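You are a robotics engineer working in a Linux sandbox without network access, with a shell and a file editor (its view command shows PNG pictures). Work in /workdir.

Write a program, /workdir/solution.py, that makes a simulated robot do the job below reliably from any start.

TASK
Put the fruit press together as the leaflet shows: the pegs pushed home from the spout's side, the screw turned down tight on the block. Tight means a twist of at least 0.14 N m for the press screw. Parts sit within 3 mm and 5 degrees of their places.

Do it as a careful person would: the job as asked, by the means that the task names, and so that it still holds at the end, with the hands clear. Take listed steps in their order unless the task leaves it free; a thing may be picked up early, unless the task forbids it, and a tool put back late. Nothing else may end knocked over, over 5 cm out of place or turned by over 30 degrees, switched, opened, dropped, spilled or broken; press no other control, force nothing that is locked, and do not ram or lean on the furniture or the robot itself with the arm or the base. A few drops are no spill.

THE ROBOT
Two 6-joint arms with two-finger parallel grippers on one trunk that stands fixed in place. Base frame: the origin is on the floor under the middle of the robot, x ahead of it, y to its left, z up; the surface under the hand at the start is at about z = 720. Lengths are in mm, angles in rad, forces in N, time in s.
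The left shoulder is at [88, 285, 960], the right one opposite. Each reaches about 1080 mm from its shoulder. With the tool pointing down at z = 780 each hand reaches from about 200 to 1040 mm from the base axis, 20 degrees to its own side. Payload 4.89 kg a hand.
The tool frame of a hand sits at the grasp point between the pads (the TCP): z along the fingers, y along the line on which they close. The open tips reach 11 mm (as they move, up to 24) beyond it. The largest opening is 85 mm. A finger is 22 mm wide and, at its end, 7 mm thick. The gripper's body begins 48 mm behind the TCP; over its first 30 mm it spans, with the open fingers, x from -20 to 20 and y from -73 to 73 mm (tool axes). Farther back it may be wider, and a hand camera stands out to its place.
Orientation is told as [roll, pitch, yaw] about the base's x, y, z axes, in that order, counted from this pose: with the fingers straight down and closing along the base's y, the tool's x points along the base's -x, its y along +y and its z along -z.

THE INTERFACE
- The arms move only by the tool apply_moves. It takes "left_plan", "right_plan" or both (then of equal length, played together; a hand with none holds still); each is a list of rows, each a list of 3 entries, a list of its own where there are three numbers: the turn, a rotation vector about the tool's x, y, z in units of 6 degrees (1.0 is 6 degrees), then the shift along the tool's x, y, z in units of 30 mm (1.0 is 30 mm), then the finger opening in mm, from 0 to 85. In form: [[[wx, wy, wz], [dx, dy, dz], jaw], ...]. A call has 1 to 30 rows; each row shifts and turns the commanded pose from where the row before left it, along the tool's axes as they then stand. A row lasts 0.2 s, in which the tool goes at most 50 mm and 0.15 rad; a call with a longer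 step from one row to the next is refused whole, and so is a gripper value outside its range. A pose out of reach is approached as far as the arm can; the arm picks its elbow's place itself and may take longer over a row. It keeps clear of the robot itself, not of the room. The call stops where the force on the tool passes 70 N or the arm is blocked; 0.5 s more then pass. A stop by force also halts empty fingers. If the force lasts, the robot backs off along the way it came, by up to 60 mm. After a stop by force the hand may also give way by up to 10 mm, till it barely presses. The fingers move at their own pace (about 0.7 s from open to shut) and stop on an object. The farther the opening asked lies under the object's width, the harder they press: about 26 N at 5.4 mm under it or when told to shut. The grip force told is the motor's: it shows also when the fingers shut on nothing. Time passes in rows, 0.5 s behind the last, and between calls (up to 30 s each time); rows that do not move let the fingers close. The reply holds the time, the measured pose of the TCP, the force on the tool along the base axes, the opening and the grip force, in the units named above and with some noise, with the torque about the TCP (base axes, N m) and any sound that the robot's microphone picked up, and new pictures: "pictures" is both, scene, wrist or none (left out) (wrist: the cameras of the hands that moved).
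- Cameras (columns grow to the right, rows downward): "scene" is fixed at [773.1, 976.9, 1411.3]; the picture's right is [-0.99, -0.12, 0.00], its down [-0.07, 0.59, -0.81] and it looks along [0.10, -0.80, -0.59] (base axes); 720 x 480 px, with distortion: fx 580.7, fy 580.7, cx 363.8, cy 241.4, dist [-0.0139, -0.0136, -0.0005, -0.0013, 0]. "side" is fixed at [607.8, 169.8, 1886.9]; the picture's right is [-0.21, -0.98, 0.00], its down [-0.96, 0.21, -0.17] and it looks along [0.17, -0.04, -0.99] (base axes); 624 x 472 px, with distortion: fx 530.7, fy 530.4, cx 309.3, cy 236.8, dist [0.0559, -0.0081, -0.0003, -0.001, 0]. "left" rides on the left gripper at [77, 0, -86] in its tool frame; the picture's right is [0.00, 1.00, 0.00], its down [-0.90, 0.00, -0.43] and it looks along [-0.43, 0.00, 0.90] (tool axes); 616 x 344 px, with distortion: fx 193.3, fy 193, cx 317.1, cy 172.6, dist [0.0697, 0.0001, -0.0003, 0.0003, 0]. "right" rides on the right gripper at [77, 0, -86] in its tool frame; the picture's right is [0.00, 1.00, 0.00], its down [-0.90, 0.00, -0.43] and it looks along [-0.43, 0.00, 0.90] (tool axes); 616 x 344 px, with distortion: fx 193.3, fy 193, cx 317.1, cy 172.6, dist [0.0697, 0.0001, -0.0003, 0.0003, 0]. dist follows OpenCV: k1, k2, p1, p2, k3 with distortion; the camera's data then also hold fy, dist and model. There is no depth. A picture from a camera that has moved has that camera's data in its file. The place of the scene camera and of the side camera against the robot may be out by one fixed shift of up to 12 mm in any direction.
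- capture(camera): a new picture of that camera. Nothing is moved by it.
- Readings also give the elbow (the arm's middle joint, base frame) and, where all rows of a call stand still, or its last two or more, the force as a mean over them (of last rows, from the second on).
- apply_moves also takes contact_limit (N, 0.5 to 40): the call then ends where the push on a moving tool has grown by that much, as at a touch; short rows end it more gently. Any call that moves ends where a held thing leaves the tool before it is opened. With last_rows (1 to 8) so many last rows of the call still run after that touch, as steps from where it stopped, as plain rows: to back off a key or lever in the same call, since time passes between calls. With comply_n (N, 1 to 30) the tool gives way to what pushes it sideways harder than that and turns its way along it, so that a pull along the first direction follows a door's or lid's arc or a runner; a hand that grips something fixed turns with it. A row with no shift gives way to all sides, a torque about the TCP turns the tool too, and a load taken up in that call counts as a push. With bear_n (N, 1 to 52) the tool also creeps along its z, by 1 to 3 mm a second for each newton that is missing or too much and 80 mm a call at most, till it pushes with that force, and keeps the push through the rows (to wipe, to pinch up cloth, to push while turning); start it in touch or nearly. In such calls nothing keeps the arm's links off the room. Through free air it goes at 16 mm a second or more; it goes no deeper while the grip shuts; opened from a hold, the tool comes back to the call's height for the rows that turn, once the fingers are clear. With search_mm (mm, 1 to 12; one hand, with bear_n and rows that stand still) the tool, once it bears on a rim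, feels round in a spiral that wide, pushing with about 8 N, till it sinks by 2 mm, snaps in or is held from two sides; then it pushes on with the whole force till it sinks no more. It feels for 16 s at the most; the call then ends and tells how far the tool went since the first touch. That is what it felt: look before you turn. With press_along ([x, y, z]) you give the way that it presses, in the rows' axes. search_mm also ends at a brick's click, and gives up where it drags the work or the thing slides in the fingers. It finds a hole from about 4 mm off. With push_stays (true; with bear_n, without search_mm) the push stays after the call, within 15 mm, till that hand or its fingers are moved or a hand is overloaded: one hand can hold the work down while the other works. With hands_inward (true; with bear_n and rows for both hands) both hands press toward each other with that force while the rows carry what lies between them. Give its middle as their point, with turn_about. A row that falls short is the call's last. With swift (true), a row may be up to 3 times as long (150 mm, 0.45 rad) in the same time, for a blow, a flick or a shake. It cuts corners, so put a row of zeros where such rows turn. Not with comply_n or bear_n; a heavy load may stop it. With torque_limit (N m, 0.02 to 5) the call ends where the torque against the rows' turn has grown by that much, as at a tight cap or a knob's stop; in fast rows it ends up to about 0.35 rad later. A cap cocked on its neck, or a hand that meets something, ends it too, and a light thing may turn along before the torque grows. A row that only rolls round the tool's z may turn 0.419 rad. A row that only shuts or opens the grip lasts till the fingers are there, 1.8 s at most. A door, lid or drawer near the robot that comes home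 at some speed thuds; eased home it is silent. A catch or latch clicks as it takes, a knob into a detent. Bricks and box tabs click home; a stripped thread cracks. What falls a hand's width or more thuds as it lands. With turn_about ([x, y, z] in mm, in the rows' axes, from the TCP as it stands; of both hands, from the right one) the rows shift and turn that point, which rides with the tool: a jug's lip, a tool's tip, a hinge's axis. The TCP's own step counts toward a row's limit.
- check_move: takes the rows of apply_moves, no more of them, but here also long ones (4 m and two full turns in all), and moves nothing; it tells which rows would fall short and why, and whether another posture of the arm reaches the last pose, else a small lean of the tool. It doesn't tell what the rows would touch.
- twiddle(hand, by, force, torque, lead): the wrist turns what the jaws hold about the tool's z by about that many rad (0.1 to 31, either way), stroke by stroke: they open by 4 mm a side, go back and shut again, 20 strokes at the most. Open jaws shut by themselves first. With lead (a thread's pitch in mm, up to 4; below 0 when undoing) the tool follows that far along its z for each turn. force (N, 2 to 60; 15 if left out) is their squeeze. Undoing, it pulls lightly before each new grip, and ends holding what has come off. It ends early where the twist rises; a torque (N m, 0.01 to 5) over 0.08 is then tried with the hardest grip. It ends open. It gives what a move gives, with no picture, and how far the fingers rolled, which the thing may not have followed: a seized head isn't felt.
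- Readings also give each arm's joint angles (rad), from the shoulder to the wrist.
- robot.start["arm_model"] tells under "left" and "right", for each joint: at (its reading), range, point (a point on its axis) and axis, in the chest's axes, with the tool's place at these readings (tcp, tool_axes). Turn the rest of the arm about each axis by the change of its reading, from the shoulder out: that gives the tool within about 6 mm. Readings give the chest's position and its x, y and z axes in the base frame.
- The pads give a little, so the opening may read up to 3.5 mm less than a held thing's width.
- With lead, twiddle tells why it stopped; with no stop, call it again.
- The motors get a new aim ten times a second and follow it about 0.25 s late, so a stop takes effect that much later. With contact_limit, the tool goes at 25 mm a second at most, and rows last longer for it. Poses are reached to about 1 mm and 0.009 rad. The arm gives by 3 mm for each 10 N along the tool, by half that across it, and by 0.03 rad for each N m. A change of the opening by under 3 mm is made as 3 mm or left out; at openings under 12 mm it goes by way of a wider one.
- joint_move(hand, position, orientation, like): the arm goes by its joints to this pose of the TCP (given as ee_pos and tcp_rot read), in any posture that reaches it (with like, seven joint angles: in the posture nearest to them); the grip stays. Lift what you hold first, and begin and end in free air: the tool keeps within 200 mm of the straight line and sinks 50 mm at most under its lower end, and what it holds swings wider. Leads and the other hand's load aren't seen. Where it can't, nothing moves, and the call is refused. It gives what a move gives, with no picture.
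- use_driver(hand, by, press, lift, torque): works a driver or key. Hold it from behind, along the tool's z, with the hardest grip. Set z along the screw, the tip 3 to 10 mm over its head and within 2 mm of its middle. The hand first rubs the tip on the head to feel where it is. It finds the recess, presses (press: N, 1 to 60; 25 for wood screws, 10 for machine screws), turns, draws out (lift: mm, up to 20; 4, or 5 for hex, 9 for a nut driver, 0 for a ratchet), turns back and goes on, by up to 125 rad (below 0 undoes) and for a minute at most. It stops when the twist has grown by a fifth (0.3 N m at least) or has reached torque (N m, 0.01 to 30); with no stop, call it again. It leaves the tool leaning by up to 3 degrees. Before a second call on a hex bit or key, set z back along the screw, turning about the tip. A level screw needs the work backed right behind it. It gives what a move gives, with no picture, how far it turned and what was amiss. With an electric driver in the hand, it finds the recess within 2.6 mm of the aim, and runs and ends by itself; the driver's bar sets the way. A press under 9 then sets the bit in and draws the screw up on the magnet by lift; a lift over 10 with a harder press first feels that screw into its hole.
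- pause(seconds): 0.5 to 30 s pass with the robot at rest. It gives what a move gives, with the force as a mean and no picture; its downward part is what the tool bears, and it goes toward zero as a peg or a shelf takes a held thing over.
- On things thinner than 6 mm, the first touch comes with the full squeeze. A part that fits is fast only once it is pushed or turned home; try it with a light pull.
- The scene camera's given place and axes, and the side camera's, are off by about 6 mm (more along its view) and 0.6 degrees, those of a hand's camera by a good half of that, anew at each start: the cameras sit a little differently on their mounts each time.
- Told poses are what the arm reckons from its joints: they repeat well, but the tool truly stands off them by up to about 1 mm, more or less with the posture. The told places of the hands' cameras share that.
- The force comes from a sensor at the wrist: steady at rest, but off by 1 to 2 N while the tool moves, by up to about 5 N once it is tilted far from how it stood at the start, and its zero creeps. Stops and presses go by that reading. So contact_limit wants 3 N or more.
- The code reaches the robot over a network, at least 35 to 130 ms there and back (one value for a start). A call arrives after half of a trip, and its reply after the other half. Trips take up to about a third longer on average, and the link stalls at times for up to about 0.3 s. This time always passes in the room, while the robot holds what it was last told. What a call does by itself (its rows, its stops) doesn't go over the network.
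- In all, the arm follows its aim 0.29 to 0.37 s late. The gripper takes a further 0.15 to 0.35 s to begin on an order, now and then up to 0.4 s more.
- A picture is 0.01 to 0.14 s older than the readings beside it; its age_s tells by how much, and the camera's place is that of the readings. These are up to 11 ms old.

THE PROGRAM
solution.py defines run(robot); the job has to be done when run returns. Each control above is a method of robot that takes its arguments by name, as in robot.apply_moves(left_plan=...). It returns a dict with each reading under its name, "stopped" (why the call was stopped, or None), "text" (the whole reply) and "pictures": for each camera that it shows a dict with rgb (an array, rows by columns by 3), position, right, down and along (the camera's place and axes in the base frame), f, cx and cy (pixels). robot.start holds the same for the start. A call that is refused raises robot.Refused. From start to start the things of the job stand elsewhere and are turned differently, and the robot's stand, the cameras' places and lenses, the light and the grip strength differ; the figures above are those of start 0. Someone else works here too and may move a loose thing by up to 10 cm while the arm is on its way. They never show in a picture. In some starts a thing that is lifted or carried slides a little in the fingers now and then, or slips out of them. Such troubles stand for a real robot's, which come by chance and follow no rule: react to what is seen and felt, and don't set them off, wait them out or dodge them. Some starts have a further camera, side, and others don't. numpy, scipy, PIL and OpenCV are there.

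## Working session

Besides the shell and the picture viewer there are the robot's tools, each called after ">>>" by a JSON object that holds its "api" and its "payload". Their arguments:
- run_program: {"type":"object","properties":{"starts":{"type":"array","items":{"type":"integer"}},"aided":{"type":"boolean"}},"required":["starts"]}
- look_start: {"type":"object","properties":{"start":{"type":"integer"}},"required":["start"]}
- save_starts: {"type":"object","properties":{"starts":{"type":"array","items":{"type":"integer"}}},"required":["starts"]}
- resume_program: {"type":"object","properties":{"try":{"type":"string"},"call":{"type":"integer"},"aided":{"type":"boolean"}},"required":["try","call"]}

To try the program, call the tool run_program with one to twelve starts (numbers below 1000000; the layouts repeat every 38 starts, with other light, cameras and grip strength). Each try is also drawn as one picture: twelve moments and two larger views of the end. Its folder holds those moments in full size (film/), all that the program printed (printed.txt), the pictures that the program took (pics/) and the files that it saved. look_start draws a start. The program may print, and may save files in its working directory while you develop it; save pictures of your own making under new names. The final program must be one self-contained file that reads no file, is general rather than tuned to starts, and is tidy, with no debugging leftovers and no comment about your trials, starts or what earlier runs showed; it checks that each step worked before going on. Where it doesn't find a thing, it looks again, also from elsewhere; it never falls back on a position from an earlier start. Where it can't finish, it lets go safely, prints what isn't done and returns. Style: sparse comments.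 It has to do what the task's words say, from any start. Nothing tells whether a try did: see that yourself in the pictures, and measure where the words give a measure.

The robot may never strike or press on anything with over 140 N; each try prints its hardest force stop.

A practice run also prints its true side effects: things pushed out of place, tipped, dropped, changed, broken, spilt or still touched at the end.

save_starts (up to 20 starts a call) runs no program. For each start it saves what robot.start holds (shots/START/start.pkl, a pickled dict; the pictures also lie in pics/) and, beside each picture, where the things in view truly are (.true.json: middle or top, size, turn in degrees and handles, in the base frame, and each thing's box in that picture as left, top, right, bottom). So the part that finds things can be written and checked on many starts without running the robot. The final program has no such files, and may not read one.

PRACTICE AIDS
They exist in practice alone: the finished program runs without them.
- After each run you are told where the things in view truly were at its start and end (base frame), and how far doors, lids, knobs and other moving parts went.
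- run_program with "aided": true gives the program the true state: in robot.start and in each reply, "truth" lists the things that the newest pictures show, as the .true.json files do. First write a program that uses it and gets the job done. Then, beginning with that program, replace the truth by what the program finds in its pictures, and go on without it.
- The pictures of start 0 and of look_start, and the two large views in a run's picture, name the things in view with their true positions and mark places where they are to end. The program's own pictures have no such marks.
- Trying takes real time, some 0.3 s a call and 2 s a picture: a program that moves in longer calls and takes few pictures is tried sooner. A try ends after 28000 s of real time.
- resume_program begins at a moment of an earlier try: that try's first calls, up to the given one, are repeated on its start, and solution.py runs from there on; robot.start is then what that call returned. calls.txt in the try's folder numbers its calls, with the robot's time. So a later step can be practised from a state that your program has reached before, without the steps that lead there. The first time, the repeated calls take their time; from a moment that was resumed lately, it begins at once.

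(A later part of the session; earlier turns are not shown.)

```bash
cd /workdir && ls . src dev && wc -l src/*.py && cat src/a_geom.py src/b_shapes.py
```

```text
.:
__pycache__
dev
pics
runs
shots
solution.py
src
start0

dev:
all.txt
ba.py
build.sh
cols.py
common.py
dims.json
e1.py
e2.py
e3.py
e4.py
hooks.py
lib0.py
mont.py
param.py
showlog.py
sol.py
t_survey.py
v
vis0.py

src:
a_geom.py
b_shapes.py
c_arm.py
d_vision.py
e_motion.py
f_look.py
  170 src/a_geom.py
  129 src/b_shapes.py
  103 src/c_arm.py
  298 src/d_vision.py
  178 src/e_motion.py
   34 src/f_look.py
  912 total
"""Assembles the fruit press: posts, lower pegs, basket, block, beam, upper pegs, screw."""
import functools
import itertools

import cv2
import numpy as np
from scipy import ndimage
from scipy.spatial.distance import cdist
from scipy.spatial.transform import Rotation

X, Y, Z = np.eye(3)
DOWN = np.diag([-1.0, 1.0, -1.0])
HANDS = ("left", "right")
rad = np.radians
norm = np.linalg.norm


def unit(v):
    v = np.asarray(v, float)
    return v / np.maximum(norm(v, axis=-1, keepdims=True), 1e-12)


def turn(vector):
    return cv2.Rodrigues(np.asarray(vector, float))[0]


def rotvec(R):
    return Rotation.from_matrix(R).as_rotvec()


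def frame(p=(0, 0, 0), R=None):
    T = np.eye(4)
    T[:3, 3] = p
    if R is not None:
        T[:3, :3] = R
    return T


def spin(axis, angle):
    return frame(R=turn(axis * angle))


def flat(x, y, z, yaw):
    return frame((x, y, z), turn(Z * yaw))


def inv(T):
    return frame(-T[:3, :3].T @ T[:3, 3], T[:3, :3].T)


def apply(T, points):
    return np.asarray(points, float) @ T[:3, :3].T + T[:3, 3]


def shifted(T, d):
    return frame(d) @ T


def heading(v):
    return np.arctan2(v[1], v[0])


def wrap(angle):
    return (angle + np.pi) % (2 * np.pi) - np.pi


def angle_between(a, b):
    return np.arccos(np.clip(unit(a) @ unit(b), -1, 1))


def gap(A, B):
    """Distance and angle between two poses."""
    return norm(A[:3, 3] - B[:3, 3]), norm(rotvec(A[:3, :3].T @ B[:3, :3]))


def blend(A, B, s):
    w = rotvec(A[:3, :3].T @ B[:3, :3])
    return frame(A[:3, 3] * (1 - s) + B[:3, 3] * s, A[:3, :3] @ turn(w * s))


# ---------------------------------------------------------------- solids

TABLE, WOOD, RED, METAL, BROWN, HOLE, OTHER = range(7)


def line_points(a, b, step):
    a, b = np.asarray(a, float), np.asarray(b, float)
    n = max(1, int(round(norm(b - a) / step)))
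    s = (np.arange(n)[:, None] + 0.5) / n
    return a + s * (b - a), np.tile(unit(b - a), (n, 1))


def slab(o, d, lo, hi):
    d = np.where(np.abs(d) < 1e-9, 1e-9, d)
    a, b = (lo - o) / d, (hi - o) / d
    return np.minimum(a, b), np.maximum(a, b)


class Box:
    def __init__(self, x, y, z, stuff=WOOD, traced=True):
        self.lo, self.hi = np.sort(np.array([x, y, z], float), axis=1).T
        self.stuff, self.traced = stuff, traced

    def hit(self, o, d):
        near, far = slab(o, d, self.lo, self.hi)
        t = near.max(1)
        return np.where((t < far.min(1)) & (t > 0), t, np.inf), near.argmax(1)

    def distance(self, P):
        q = np.maximum(self.lo - P, P - self.hi)
        return norm(np.maximum(q, 0), axis=-1) + np.minimum(q.max(-1), 0)

    def edges(self, eye, step):
        for k in range(3):
            i, j = (k + 1) % 3, (k + 2) % 3
            if self.hi[k] - self.lo[k] < 2 and self.stuff == HOLE:
                continue
            for u, v in itertools.product((self.lo[i], self.hi[i]), (self.lo[j], self.hi[j])):
                a, b = self.lo.copy(), self.hi.copy()
                a[i] = b[i] = u
                a[j] = b[j] = v
                yield line_points(a, b, step)


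class Rod:
    """A cylinder or tube along one axis of its part."""

    def __init__(self, axis, span, r, stuff=WOOD, at=(0, 0, 0), bore=0.0, traced=True):
        self.k, self.across = axis, [(axis + 1) % 3, (axis + 2) % 3]
        self.span, self.r, self.bore = sorted(span), r, bore
        self.at, self.stuff, self.traced = np.array(at, float), stuff, traced

    def hit(self, o, d):
        o2, d2 = (o - self.at)[self.across], d[:, self.across]
        a, b = np.maximum((d2 * d2).sum(1), 1e-12), d2 @ o2

        def within(r):
            disc = b * b - a * (o2 @ o2 - r * r)
            root = np.sqrt(np.maximum(disc, 0))
            return np.where(disc > 0, (-b - root) / a, np.inf), (root - b) / a

        near, far = slab(o[self.k], d[:, self.k], *self.span)
        enter, leave = within(self.r)
        t, face = np.maximum(near, enter), (enter > near).astype(int)
        if self.bore:
            enter, out = within(self.bore)
            hollow = (t > enter) & (t < out)
            t, face = np.where(hollow, out, t), np.where(hollow, 2, face)
        return np.where((t < np.minimum(far, leave)) & (t > 0), t, np.inf), face

    def distance(self, P):
        r = norm((P - self.at)[..., self.across], axis=-1)
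        a = np.maximum(r - self.r, self.bore - r) if self.bore else r - self.r
        b = np.maximum(self.span[0] - P[..., self.k], P[..., self.k] - self.span[1])
        return np.hypot(np.maximum(a, 0), np.maximum(b, 0)) + np.minimum(np.maximum(a, b), 0)

    def edges(self, eye, step):
        axis, (u, v) = np.eye(3)[self.k], np.eye(3)[self.across]
        for r in filter(None, (self.r, self.bore)):
            n = max(12, int(2 * np.pi * round(r) / step))
            a = np.arange(n)[:, None] * 2 * np.pi / n
            for s in self.span:
                yield self.at + axis * s + r * (np.cos(a) * u + np.sin(a) * v), np.cos(a) * v - np.sin(a) * u
        if eye is not None and self.stuff != HOLE:
            e = (eye - self.at)[self.across]
            if norm(e) > self.r:
                for side in (-1, 1):
                    a = heading(e) + side * np.arccos(self.r / norm(e))
                    p = self.at + self.r * (np.cos(a) * u + np.sin(a) * v)
                    yield line_points(p + axis * self.span[0], p + axis * self.span[1], step)


# ---------------------------------------------------------------- the parts

POST_X, SIDE_Y, SILL_TOP, POST_FOOT = 92.0, 24.0, 55.0, 18.0
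LOW_HOLE, HIGH_HOLE, SHOULDER = 17.0, 206.2, 172.0
PAN_R, PAN_FLOOR, PAN_TOP = 52.2, 67.0, 89.0
PULP_TOP, BASKET_TOP, BLOCK_TOP, NUT_TOP = 54.0, 80.0, 46.0, 38.0
PEG_HEAD, PEG_SHAFT = 32.0, 51.0
SCREW_TIP, KNOB, SCREW_TOP = 24.0, 110.0, 118.0


def around(half, middle=0.0):
    return middle - half, middle + half


class Shape:
    """Solids in the part's frame; rests are the ways in which it can lie on the table."""

    def __init__(self, solids, rests, yaws, level=8.0):
        self.solids, self.rests, self.yaws, self.level = solids, rests, yaws, level
        self.body = [s for s in solids if s.stuff != HOLE]
        self.points = np.vstack([p for s in self.body for p, _ in s.edges(None, 11.0)])
        self.middle = (self.points.min(0) + self.points.max(0)) / 2
        self.radius = norm(self.points - self.middle, axis=1).max() + 3

    def distance(self, P):
        return np.min([s.distance(P) for s in self.body], axis=0)


def both_ends(make):
    return make(-POST_X) + make(POST_X)


def mortise(x, top):
    return Box(around(8.5, x), around(11.5), (top - 1, top + 0.05), HOLE)


UPRIGHT = [np.eye(4)]
LYING = spin(Y, np.pi / 2) @ frame((0, 0, -115))
SHAPES = {
    "base": Shape(
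        [Box(around(125), around(SIDE_Y), (15, SILL_TOP)),
         Box(around(14.8, -52), around(80), (0, 15)), Box(around(14.8, 52), around(80), (0, 15)),
         Rod(2, (SILL_TOP, 65), 52), Rod(2, (65, PAN_FLOOR), 50.8, METAL, traced=False),
         Rod(2, (65, PAN_TOP), 53.7, METAL, bore=50.8), Rod(1, (52, 83), 5.6, METAL, at=(0, 0, 71))]
        + both_ends(lambda x: [mortise(x, SILL_TOP),
                               Rod(1, around(SIDE_Y + 0.05), 4.5, HOLE, at=(x, 0, POST_FOOT + LOW_HOLE))]),
        UPRIGHT, 2 * np.pi),
    "beam": Shape(
        [Box(around(125), around(SIDE_Y), (0, 30)), Rod(2, (30, NUT_TOP), 18, RED),
         Rod(2, (NUT_TOP - 1, NUT_TOP + 0.05), 7.6, HOLE)] + both_ends(lambda x: [mortise(x, 30)]),
        UPRIGHT, np.pi),
    "post": Shape(
        [Box(around(13), around(17.5), (37, SHOULDER)),
         Box(around(8), around(11), (4, 37)), Box(around(8), around(11), (SHOULDER, 226)),
         Box(around(6), around(9), (0, 4)), Box(around(6), around(9), (226, 230)),
         Rod(1, around(11.05), 4.5, HOLE, at=(0, 0, LOW_HOLE)), Rod(1, around(11.05), 4.5, HOLE, at=(0, 0, HIGH_HOLE))],
        [frame((0, 0, 17.5)) @ LYING @ spin(Z, np.pi / 2), frame((0, 0, 13)) @ LYING], 2 * np.pi, 14.0),
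    "basket": Shape(
        [Rod(2, (0, BASKET_TOP), 42.2, bore=36.1), Rod(2, (0, PULP_TOP), 36.1),
         Rod(2, (10, 18.4), 43.1, RED, bore=41.7), Rod(2, (61, 69.5), 43.1, RED, bore=41.7)],
        UPRIGHT, 0),
    "stand": Shape([Box(around(35), around(35), (0, 40)), Rod(2, (39, 40.05), 8.3, HOLE)], UPRIGHT, np.pi / 2),
    "block": Shape(
        [Rod(2, (0, 12), 34.5), Rod(2, (12, BLOCK_TOP - 0.5), 17), Rod(2, (45, BLOCK_TOP), 15, METAL)], UPRIGHT, 0),
    "screw": Shape(
        [Rod(2, (0, 94), 5.3, METAL), Rod(2, (94, 102), 10.7, RED), Rod(2, (102, SCREW_TOP), 26.1, RED)],
        [frame((0, 0, 16)) @ spin(Y, rad(80)) @ frame((0, 0, -59))], 2 * np.pi, 17.0),
    "peg": Shape(
        [Rod(0, (-PEG_HEAD, 0), 8.6, BROWN), Rod(0, (0, 44), 3.8, BROWN), Rod(0, (44, PEG_SHAFT), 2.4, BROWN)],
        [frame((-9.5, 0, 8.3))], 2 * np.pi),
}
KIT = ["base", "beam", "post", "post", "basket", "stand", "block", "screw", "peg", "peg", "peg", "peg"]


class Part:
    def __init__(self, kind):
        self.kind, self.shape = kind, SHAPES[kind]
        self.pose = None
        self.holder = self.grip = None
        self.seat = None

    def middle(self, pose=None):
        return apply(self.pose if pose is None else pose, self.shape.middle)

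    def distance(self, P, pose=None):
        """Distance of points from the part; only a lower bound for those far from it."""
        pose = self.pose if pose is None else pose
        d = norm(P - self.middle(pose), axis=-1) - self.shape.radius
        near = d < 90
        if near.any():
            d[near] = self.shape.distance(apply(inv(pose), P[near]))
        return d


# ---------------------------------------------------------------- the gripper

def tip_reach(opening):
    """How far the finger tips stand out beyond the TCP."""
    return np.sqrt(57.5 ** 2 - (opening / 2 - 5.5) ** 2) - 33


def hand_hulls(opening):
    """Convex pieces of the gripper as its camera sees them."""
    t, h = tip_reach(opening), opening / 2
    finger = ([(11, h, t), (11, h + 7.5, t), (11, h, t - 38), (11, h + 9, t - 38)],
              [(14, h + 7, t - 24), (14, h + 16, t - 30), (14, h + 32, t - 57), (14, h + 1, t - 57), (14, h + 1, t - 38)],
              [(20, h, t - 48), (20, h + 14, t - 48), (20, 6, -84), (20, 20, -90)],
              [(14, h + 32, t - 55), (14, h + 20, t - 55), (14, 66, -75), (14, 30, -90)])
    hulls = [[(k * x, s * y, z) for x, y, z in piece for k in (-1, 1)] for piece in finger for s in (-1, 1)]
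    return hulls + [list(itertools.product((-20, 20), (-37, 37), (-68, -90)))]


@functools.lru_cache(None)
def hand_balls(opening):
    """The gripper, its camera and the last link as rows of x, y, z, radius; pads have radius 0."""
    t, h = tip_reach(opening), opening / 2
    finger = [(x, h + y, t - z, 0) for x in (-11, 0, 11) for y in (0, 7.5) for z in (0, 8, 17, 27)]
    knuckle = np.array([54 + opening / 10, -69 - opening * 0.3])
    for s in (0, 0.5, 1):
        y, z = np.array([h + 22, t - 57]) * (1 - s) + knuckle * s
        finger += [(x, y, z, 11) for x in (-5, 5)]
        y, z = np.array([h + 8, t - 53]) * (1 - s) + np.array([13, -84]) * s
        finger += [(x, y, z, 8) for x in (-12, 12)]
    finger += [(x, h + 10, t - 38, 8) for x in (-6, 6)] + [(0, 40, -88, 18), (0, 14, -92, 26)]
    balls = [(x, s * y, z, r) for x, y, z, r in finger for s in (-1, 1)]
    balls += [(0, 0, z, 39) for z in (-112, -135, -160, -185)] + [(0, 0, z, 43) for z in (-212, -240, -268)]
    return np.array(balls + [(80, 0, -97, 25), (66, 0, -118, 18), (48, 0, -132, 16)], float)
```

```bash
cd /workdir && cat src/c_arm.py src/d_vision.py
```

```text
# ---------------------------------------------------------------- the arms

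class Trouble(Exception):
    """A step did not go as planned."""


class Arm:
    def __init__(self, robot, name):
        self.robot, self.name = robot, name
        self.side = 1 if name == "left" else -1
        start = robot.start
        model = start["arm_model"][name]
        point, across = np.array(model["point"], float), np.array(model["axis"][1], float)
        self.origin = point[0] + start["chest position"]
        self.offset = (point[5] - point[0]) @ across
        in_plane = point - np.outer(point @ across, across)
        self.upper, self.fore = norm(in_plane[3] - in_plane[1]), norm(in_plane[4] - in_plane[3])
        self.wrist = (point[6] - point[5]) @ unit(np.cross(np.array(model["tool_axes"][2]), across))
        self.length = (np.array(model["tcp"]) - point[5]) @ np.array(model["tool_axes"][2])
        self.mount = None
        self.correction = np.zeros(6)
        self.held = None
        self.read(start)
        self.aim, self.jaw = self.pose, min(self.width, 85.0)

    def read(self, reply):
        angles = reply[self.name + "_tcp_rot"]
        self.pose = frame(reply[self.name + "_ee_pos"], Rotation.from_euler("xyz", angles).as_matrix() @ DOWN)
        self.force = np.array(reply[self.name + "_force"], float)
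        self.torque = np.array(reply[self.name + "_ft_torque"], float)
        self.width = reply[self.name + "_width"]
        if self.held:
            self.held.pose = self.pose @ self.held.grip

    def solve(self, T):
        """Angles (swing, shoulder, elbow, wrist lean, wrist bend, roll) and the reach to spare."""
        x, z = T[:3, 0], T[:3, 2]
        W = T[:3, 3] - self.length * z - self.origin
        swing = heading(W) - np.arcsin(self.offset / max(np.hypot(W[0], W[1]), 200))
        ahead, across = np.array([np.cos(swing), np.sin(swing), 0]), np.array([-np.sin(swing), np.cos(swing), 0])
        m = unit(np.cross(z, across))
        V = W - self.wrist * m
        d, u, f = np.hypot(V @ ahead, V[2]), self.upper, self.fore
        elbow = np.arccos(np.clip((d * d - u * u - f * f) / (2 * u * f), -1, 1))
        shoulder = np.arctan2(V @ ahead, V[2]) - np.arctan2(f * np.sin(elbow), u + f * np.cos(elbow))
        bend = np.arccos(np.clip(-self.side * z @ across, -1, 1))
        roll = np.arctan2(np.cross(m, x) @ z, -m @ x)
        return np.array([swing, shoulder, elbow, np.arctan2(m @ ahead, m[2]), bend, roll]), u + f - d

    def chain(self, q):
        """Tool pose, elbow, end of the forearm and the two wrist centres for these angles."""
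        ahead, across = np.array([np.cos(q[0]), np.sin(q[0]), 0]), np.array([-np.sin(q[0]), np.cos(q[0]), 0])
        elbow = self.origin + self.upper * (np.sin(q[1]) * ahead + np.cos(q[1]) * Z)
        end = elbow + self.fore * (np.sin(q[1] + q[2]) * ahead + np.cos(q[1] + q[2]) * Z)
        m = np.sin(q[3]) * ahead + np.cos(q[3]) * Z
        first = end + self.offset * across
        second = first + self.wrist * m
        z = np.sin(q[4]) * np.cross(across, m) - self.side * np.cos(q[4]) * across
        x = turn(-z * q[5]) @ -m
        return frame(second + self.length * z, np.array([x, np.cross(z, x), z]).T), elbow, end, first, second

    def slack(self, T):
        """Room to the nearest limit of reach or joints, in mm or degrees."""
        q, reach = self.solve(T)
        lean, bend, roll = np.degrees(q[3:])
        return min(reach, 150 - np.degrees(q[2]), 171 - abs(roll), bend - 14, 146 - bend, lean + 35, 150 - lean)

    def balls(self, T, opening):
        _, elbow, end, first, second = self.chain(self.solve(T)[0])
        hand = hand_balls(int(round(opening)))
        links = [(*(a + (b - a) * s), r) for a, b, r, steps in (
            (first, second, 44, (-0.3, 0.1, 0.55)), (end, first, 46, (-0.1, 0.25, 0.6)),
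            (end, elbow, 46, np.arange(0.12, 0.8, 0.11)), (end, elbow, 66, (0.9, 1))) for s in steps]
        return np.vstack([np.c_[apply(T, hand[:, :3]), hand[:, 3]], links])

    def rows(self, poses, jaw):
        rows, last = [], self.aim
        for T in poses:
            step = inv(last) @ T
            rows.append([(rotvec(step[:3, :3]) / rad(6)).tolist(), (step[:3, 3] / 30).tolist(), float(jaw)])
            last = T
        return rows


def straight(A, B, step=40.0, twist=0.13):
    """Evenly spaced poses from A (left out) to B."""
    d, a = gap(A, B)
    n = int(np.ceil(max(d / step, a / twist, 1e-6)))
    return [blend(A, B, (i + 1) / n) for i in range(n)]


def thinned(start, poses, step, twist):
    """As few of the poses as keep every row within the step and the twist."""
    kept, last, waiting = [], start, None
    for T in poses:
        d, a = gap(last, T)
        if waiting is not None and (d > step or a > twist):
            kept += straight(last, waiting, step, twist)
            last = waiting
        waiting = T
    return kept + straight(last, waiting, step, twist)


# ---------------------------------------------------------------- seeing

COLOURS = np.array([(62, 108, 110), (165, 115, 65), (150, 42, 36), (160, 160, 170), (85, 55, 44), (35, 22, 12), (0, 0, 0)])
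WARM = np.isin(np.arange(7), (WOOD, RED, BROWN))
CELL = 3.0
GRID = np.stack(np.meshgrid(np.arange(300, 1350, CELL), np.arange(-800, 900, CELL), indexing="ij"), -1)

# Expected deviations of a pose: three shifts in mm, three turns in hundredths of a radian.
ON_TABLE = np.array([30, 30, 0, 0, 0, 30.0])
STANDING = np.array([10, 10, 0.7, 0.3, 0.3, 10])
ANY_WAY = np.array([8, 8, 8, 10, 10, 10.0])
IN_FINGERS = np.array([10, 0.7, 10, 1.5, 20, 1.5])


def bump(x):
    return frame(x[:3], turn(x[3:] / 100))


def lookup(table, P):
    index = np.round((P[..., :2] - GRID[0, 0]) / CELL).astype(int)
    return table[np.clip(index[..., 0], 0, GRID.shape[0] - 1), np.clip(index[..., 1], 0, GRID.shape[1] - 1)]


def pixels(image, uv):
    uv = uv.astype(np.float32)
    return cv2.remap(image, uv[..., 0], uv[..., 1], cv2.INTER_LINEAR, borderMode=cv2.BORDER_REPLICATE)


def camera_pose(picture):
    u, _, vt = np.linalg.svd(np.array([picture["right"], picture["down"], picture["along"]], float).T)
    return frame(picture["position"], u @ vt)


class View:
    """A picture from a hand's camera, with both grippers masked out."""

    def __init__(self, picture, arm, other):
        self.arm, self.told = arm, camera_pose(picture)
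        self.tool = self.told @ inv(arm.mount)
        self.f = np.array([picture["f"], picture.get("fy", picture["f"])], float)
        self.c = np.array([picture["cx"], picture["cy"]], float)
        self.dist = np.array(picture.get("dist", np.zeros(5)), float)
        self.image = cv2.GaussianBlur(np.asarray(picture["rgb"], np.float32), (0, 0), 0.6)
        self.update()
        hidden = np.zeros(self.image.shape[:2], np.uint8)
        for hull in hand_hulls(arm.width):
            cv2.fillConvexPoly(hidden, cv2.convexHull(np.round(self.project(apply(self.tool, hull))).astype(np.int32)), 1)
        for *centre, r in other.balls(other.pose, other.width):
            C = apply(inv(self.pose), centre)
            if C[2] > 0.4 * norm(C) and C[2] > r + 10:
                size = (r + 4) * self.f[0] * norm(C) / C[2] ** 2
                cv2.circle(hidden, np.round(self.project(np.array(centre))).astype(int).tolist(), int(size), 1, -1)
        hidden[[0, -1]] = hidden[:, [0, -1]] = 1
        self.room = cv2.distanceTransform(1 - hidden, cv2.DIST_L2, 3)

    def update(self):
        self.pose = self.told @ bump(self.arm.correction)
        self.eye, self.back = self.pose[:3, 3], inv(self.pose)

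    def project(self, P):
        C = apply(self.back, P)
        depth = np.maximum(C[..., 2], 1e-2)
        x, y = C[..., 0] / depth, C[..., 1] / depth
        r2 = np.minimum(x * x + y * y, 6)
        k1, k2, p1, p2, k3 = self.dist
        g = 1 + r2 * (k1 + r2 * (k2 + r2 * k3))
        uv = np.stack([x * g + 2 * p1 * x * y + p2 * (r2 + 2 * x * x), y * g + p1 * (r2 + 2 * y * y) + 2 * p2 * x * y], -1)
        return np.where(C[..., 2:] > 10, np.clip(uv * self.f + self.c, -5e3, 5e3), -5e3)

    def shows(self, uv, margin):
        rows, columns = self.room.shape
        index = np.round(uv).astype(int)
        return self.room[np.clip(index[..., 1], 0, rows - 1), np.clip(index[..., 0], 0, columns - 1)] > margin

    def rays(self, uv):
        K = np.array([[self.f[0], 0, self.c[0]], [0, self.f[1], self.c[1]], [0, 0, 1]])
        xy = cv2.undistortPoints(uv.reshape(-1, 1, 2), K, self.dist).reshape(-1, 2)
        return unit(np.c_[xy, np.ones(len(xy))]) @ self.pose[:3, :3].T

    def bare(self):
        """How much each pixel looks like the blue-green table top."""
        r, g, b = np.moveaxis(self.image + 4, 2, 0)
        return np.clip(0.5 - (np.log(r / np.minimum(g, b * 1.15)) + 0.2) / 0.2, 0, 1)


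class World:
    """What is known of the table and of the parts on it."""

    def __init__(self):
        self.parts = [Part(kind) for kind in KIT]
        self.z = 720.0
        self.table = self.ground = np.ones(GRID.shape[:2], bool)
        self.fixture_gap = np.full(GRID.shape[:2], 1e3)

    def known(self):
        return [p for p in self.parts if p.pose is not None]

    def cast(self, eye, rays):
        """Depth, material and face that each ray meets first."""
        depth, face = np.full(len(rays), np.inf), np.full(len(rays), -1)
        ground = eye + rays * ((self.z - eye[2]) / np.minimum(rays[:, 2], -1e-3))[:, None]
        stuff = np.where(lookup(self.ground, ground), TABLE, OTHER)
        for n, part in enumerate(self.known()):
            to = part.middle() - eye
            near = np.flatnonzero(to @ to - (rays @ to) ** 2 < part.shape.radius ** 2)
            if not len(near):
                continue
            o, d = apply(inv(part.pose), eye), rays[near] @ part.pose[:3, :3]
            for m, solid in enumerate(part.shape.solids):
                t, side = solid.hit(o, d)
                first = t < depth[near]
                k = near[first]
                depth[k], stuff[k], face[k] = t[first], solid.stuff, (n * 20 + m) * 4 + side[first]
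        return depth, stuff, face

    def outline(self, view, part):
        """The part's edges that the view should show, with the change of colour expected across each."""
        distance = norm(part.middle() - view.eye)
        if distance > 520:
            return None
        eye, step = apply(inv(part.pose), view.eye), np.clip(distance / 65, 1.6, 6)
        edges = [(p, d, np.full(len(p), i)) for i, s in enumerate(part.shape.solids) if s.traced
                 for p, d in s.edges(eye, step)]
        P, D, solid = (np.concatenate(column) for column in zip(*edges))
        uv = view.project(apply(part.pose, P))
        along = view.project(apply(part.pose, P + 0.5 * D)) - uv
        keep = view.shows(uv, 3.5) & (norm(along, axis=1) * norm(P - eye, axis=1) > 0.12 * view.f[0])
        if keep.sum() < 6:
            return None
        P, solid, uv, normal = P[keep], solid[keep], uv[keep], unit(along[keep])[:, ::-1] * (1, -1)
        to = apply(part.pose, P) - view.eye
        beside = view.rays(np.vstack([uv + normal * s for s in (-2, -0.15, 0.15, 2)]))
        depth, stuff, face = (a.reshape(5, -1) for a in self.cast(view.eye, np.vstack([unit(to), beside])))
        a, b = stuff[2], stuff[3]
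        keep = (depth[0] > norm(to, axis=1) - 1) & (face[2] != face[3]) & (stuff[1] == a) & (stuff[4] == b)
        change = unit(COLOURS[b] - COLOURS[a])
        change[(a == TABLE) & WARM[b]] = unit((1, -0.55, -0.45))
        change[(b == TABLE) & WARM[a]] = -unit((1, -0.55, -0.45))
        vague = (a == b) | (a == OTHER) | (b == OTHER)
        return [column[keep] for column in (P, normal, change, vague, solid)] if keep.sum() >= 6 else None

    @staticmethod
    def measure(view, part, outline, reach):
        """Offsets in pixels from the outline to the nearest fitting edges, and their contrasts."""
        P, normal, change, vague, _ = outline
        uv = view.project(apply(part.pose, P))
        s = np.arange(-reach - 1, reach + 1.01, 0.5)
        line = uv[:, None] + normal[:, None] * s[None, :, None]
        along = (normal[:, ::-1] * (1, -1))[:, None]
        profile = sum(pixels(view.image, line + along * q) for q in (-1.2, 0, 1.2)) / 3
        slope, s = profile[:, 2:] - profile[:, :-2], s[1:-1]
        e = np.where(vague[:, None], norm(slope, axis=2), np.einsum("nsc,nc->ns", slope, change))
        e = e * view.shows(line[:, 1:-1], 2) * 100 / np.maximum(profile.mean((1, 2)), 45)[:, None]
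        peak = (e[:, 1:-1] >= e[:, :-2]) & (e[:, 1:-1] > e[:, 2:])
        j = np.argmax(e[:, 1:-1] * peak * np.exp(-0.5 * (s[1:-1] / reach) ** 2), 1)
        i = np.arange(len(j))
        before, top, after = e[i, j], e[i, j + 1], e[i, j + 2]
        offset = s[j + 1] + 0.25 * np.clip((before - after) / np.minimum(before - 2 * top + after, -1e-6), -1, 1)
        return offset, top * peak[i, j]

    def quality(self, views, part):
        """The share of the part's clear edges that the views confirm, and how many there are."""
        seen, found = np.zeros((2, len(part.shape.solids)))
        for view in views:
            outline = self.outline(view, part)
            if outline is not None:
                offset, contrast = self.measure(view, part, outline, 3)
                clear, solid = ~outline[3], outline[4]
                np.add.at(seen, solid, clear)
                np.add.at(found, solid, clear & (np.abs(offset) < 1.2) & (contrast > 4))
        weight = np.sqrt(seen)
        return (weight * found / np.maximum(seen, 1)).sum() / max(weight.sum(), 1e-6), seen.sum()

    def fit(self, views, freedom, reaches=(9, 7, 5, 3, 2, 1.5), calibrate=False):
        """Moves the parts in freedom ({part: deviations}) until their edges lie on those of the views."""
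        parts, arms = list(freedom), list({v.arm: 0 for v in views}) if calibrate else []
        spread = np.concatenate([freedom[p] for p in parts] + [(4, 4, 4, 0.5, 0.5, 0.5)] * len(arms) + [[5 * calibrate]])
        total, outlines = np.zeros(len(spread)), {}
        pivots = [p.holder.pose @ frame((0, 0, 10)) if p.holder else frame(p.middle()) for p in parts]
        for number, reach in enumerate(reaches):
            H, g = np.zeros((len(spread), len(spread))), np.zeros(len(spread))
            for view, (n, part) in itertools.product(views, enumerate(parts)):
                if number % 2 == 0:
                    outlines[view, part] = self.outline(view, part)
                outline = outlines[view, part]
                if outline is None:
                    continue
                offset, contrast = self.measure(view, part, outline, reach)
                W = apply(part.pose, outline[0])
                uv = view.project(W)
                G = np.stack([((view.project(W + 0.1 * e) - uv) * outline[1]).sum(1) * 10 for e in np.eye(3)], 1)
                J = np.zeros((len(W), len(spread)))
                movers = [(n, pivots[n], 1)] + ([(len(parts) + arms.index(view.arm), view.pose, -1)] if calibrate else [])
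                for k, F, sign in movers:
                    J[:, 6 * k:6 * k + 6] = sign * np.c_[G @ F[:3, :3], np.cross(W - F[:3, 3], G) @ F[:3, :3] / 100]
                J[:, -1] = G[:, 2]
                w = np.clip(contrast / 12, 0, 1) * (contrast > 3.5) * np.where(outline[3], 0.35, 1)
                w = w * (np.abs(G).max(1) < 20) / (1 + (offset / max(0.3 * reach, 0.5)) ** 2)
                H += J.T @ (J * w[:, None])
                g += J.T @ (w * offset)
            step = spread * np.linalg.solve(H * np.outer(spread, spread) + np.eye(len(spread)),
                                            spread * g - total / np.maximum(spread, 1e-9))
            total += step
            self.z += step[-1]
            for n, part in enumerate(parts):
                part.pose = shifted(pivots[n] @ bump(step[6 * n:6 * n + 6]) @ inv(pivots[n]) @ part.pose, Z * step[-1])
            for n, arm in enumerate(arms, len(parts)):
                arm.correction = arm.correction + step[6 * n:6 * n + 6]
            for view in views:
                view.update()

    def occupancy(self, views, height):
        """For each cell, how far the views agree that something is there at this height; 1 where unseen."""
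        P = np.dstack([GRID, np.full(GRID.shape[:2], self.z + height)])
        bare, weight = np.zeros((2, *GRID.shape[:2]))
        for view in views:
            uv = view.project(P)
            w = view.shows(uv, 4) * (200 / norm(P - view.eye, axis=2)) ** 3
            bare += w * pixels(view.bare(), uv)
            weight += w
        return np.where(weight > 0.01, 1 - np.clip(bare / np.maximum(weight, 1e-9) * 1.8, 0, 1), 1).astype(np.float32)

    def footprint(self, part, margin, cells=GRID, pose=None):
        pose = part.pose if pose is None else pose
        covered = np.zeros(cells.shape[:2], bool)
        near = norm(cells - part.middle(pose)[:2], axis=2) < part.shape.radius + margin
        for height in (part.shape.level, 24, 40):
            P = np.c_[cells[near], np.full(near.sum(), self.z + height)]
            covered[near] |= part.distance(P, pose) < margin
        return covered

    def map_table(self, views):
        labels, count = ndimage.label(ndimage.binary_opening(self.occupancy(views, 0) < 0.3, iterations=2))
        if not count:
            raise Trouble("no table is in view")
        top = np.argwhere(labels == 1 + np.argmax(np.bincount(labels.ravel())[1:]))
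        table = np.zeros(GRID.shape[:2], np.uint8)
        cv2.fillConvexPoly(table, cv2.convexHull(top[:, ::-1].astype(np.int32)), 1)
        self.table = self.ground = table > 0

    def map_fixtures(self, views):
        """Whatever stands on the table and is no part, such as the leaflet, is kept clear of."""
        rest = (self.occupancy(views, 4) > 0.5) & self.table
        for part in self.known():
            rest &= ~self.footprint(part, 30)
        rest = ndimage.binary_opening(rest, iterations=12)
        self.ground = self.table & ~ndimage.binary_dilation(rest, iterations=3)
        if rest.any():
            self.fixture_gap = ndimage.distance_transform_edt(~rest) * CELL

    def guesses(self, part, occupied, count=5):
        """The poses on the table at which the part's footprint matches best."""
        shape, found = part.shape, []
        half = int(shape.radius / CELL) + 6
        cells = np.stack(np.meshgrid(*[np.arange(-half, half + 1) * CELL] * 2, indexing="ij"), -1)
        for rest in shape.rests:
            best, best_yaw = np.full(occupied.shape, -1.0), np.zeros(occupied.shape)
            for yaw in np.arange(0, shape.yaws + 1e-6, 7 / shape.radius):
                inside = self.footprint(part, 0.8, cells, flat(0, 0, self.z, yaw) @ rest)
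                ring = ndimage.binary_dilation(inside, iterations=5) & ~ndimage.binary_dilation(inside)
                score = cv2.filter2D(occupied, -1, (inside / inside.sum() - ring / ring.sum()).astype(np.float32),
                                     borderType=cv2.BORDER_CONSTANT)
                best_yaw[score > best] = yaw
                best = np.maximum(best, score)
            for i, j in np.argwhere((best == ndimage.maximum_filter(best, 11)) & (best > 0.25)):
                found.append((best[i, j], flat(*GRID[i, j], self.z, best_yaw[i, j]), rest))
        found.sort(key=lambda entry: -entry[0])
        turns = (0, np.pi) if shape.yaws > np.pi else (0,)
        return [[place @ spin(Z, t) @ rest for t in turns] for _, place, rest in found[:count]]

    def freedom(self, part):
        return ON_TABLE + (0, 0, 1, 2, 2, 0) if part.kind == "screw" else ON_TABLE

    def detect(self, views, parts):
        """Looks for these parts, of unknown place, on the table."""
        maps = {}
        for part in parts:
            level = part.shape.level
            if level not in maps:
                maps[level] = self.occupancy(views, level) * self.ground
            occupied = maps[level].copy()
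            for other in self.known():
                occupied[self.footprint(other, 7)] = 0
            best = (0.5, None)
            for variants in self.guesses(part, occupied):
                for part.pose in variants:
                    near = sorted(views, key=lambda v: norm(v.eye - part.middle()) + 1e3 * (
                        not v.shows(v.project(part.middle()), 12)))[:4]
                    self.fit(near, {part: self.freedom(part)})
                    score, edges = self.quality(near, part)
                    if score > best[0] and edges > 25:
                        best = (score, part.pose)
                if best[0] > 0.72:
                    break
            part.pose = best[1]
            log("detect", part.kind, round(best[0], 2))
```

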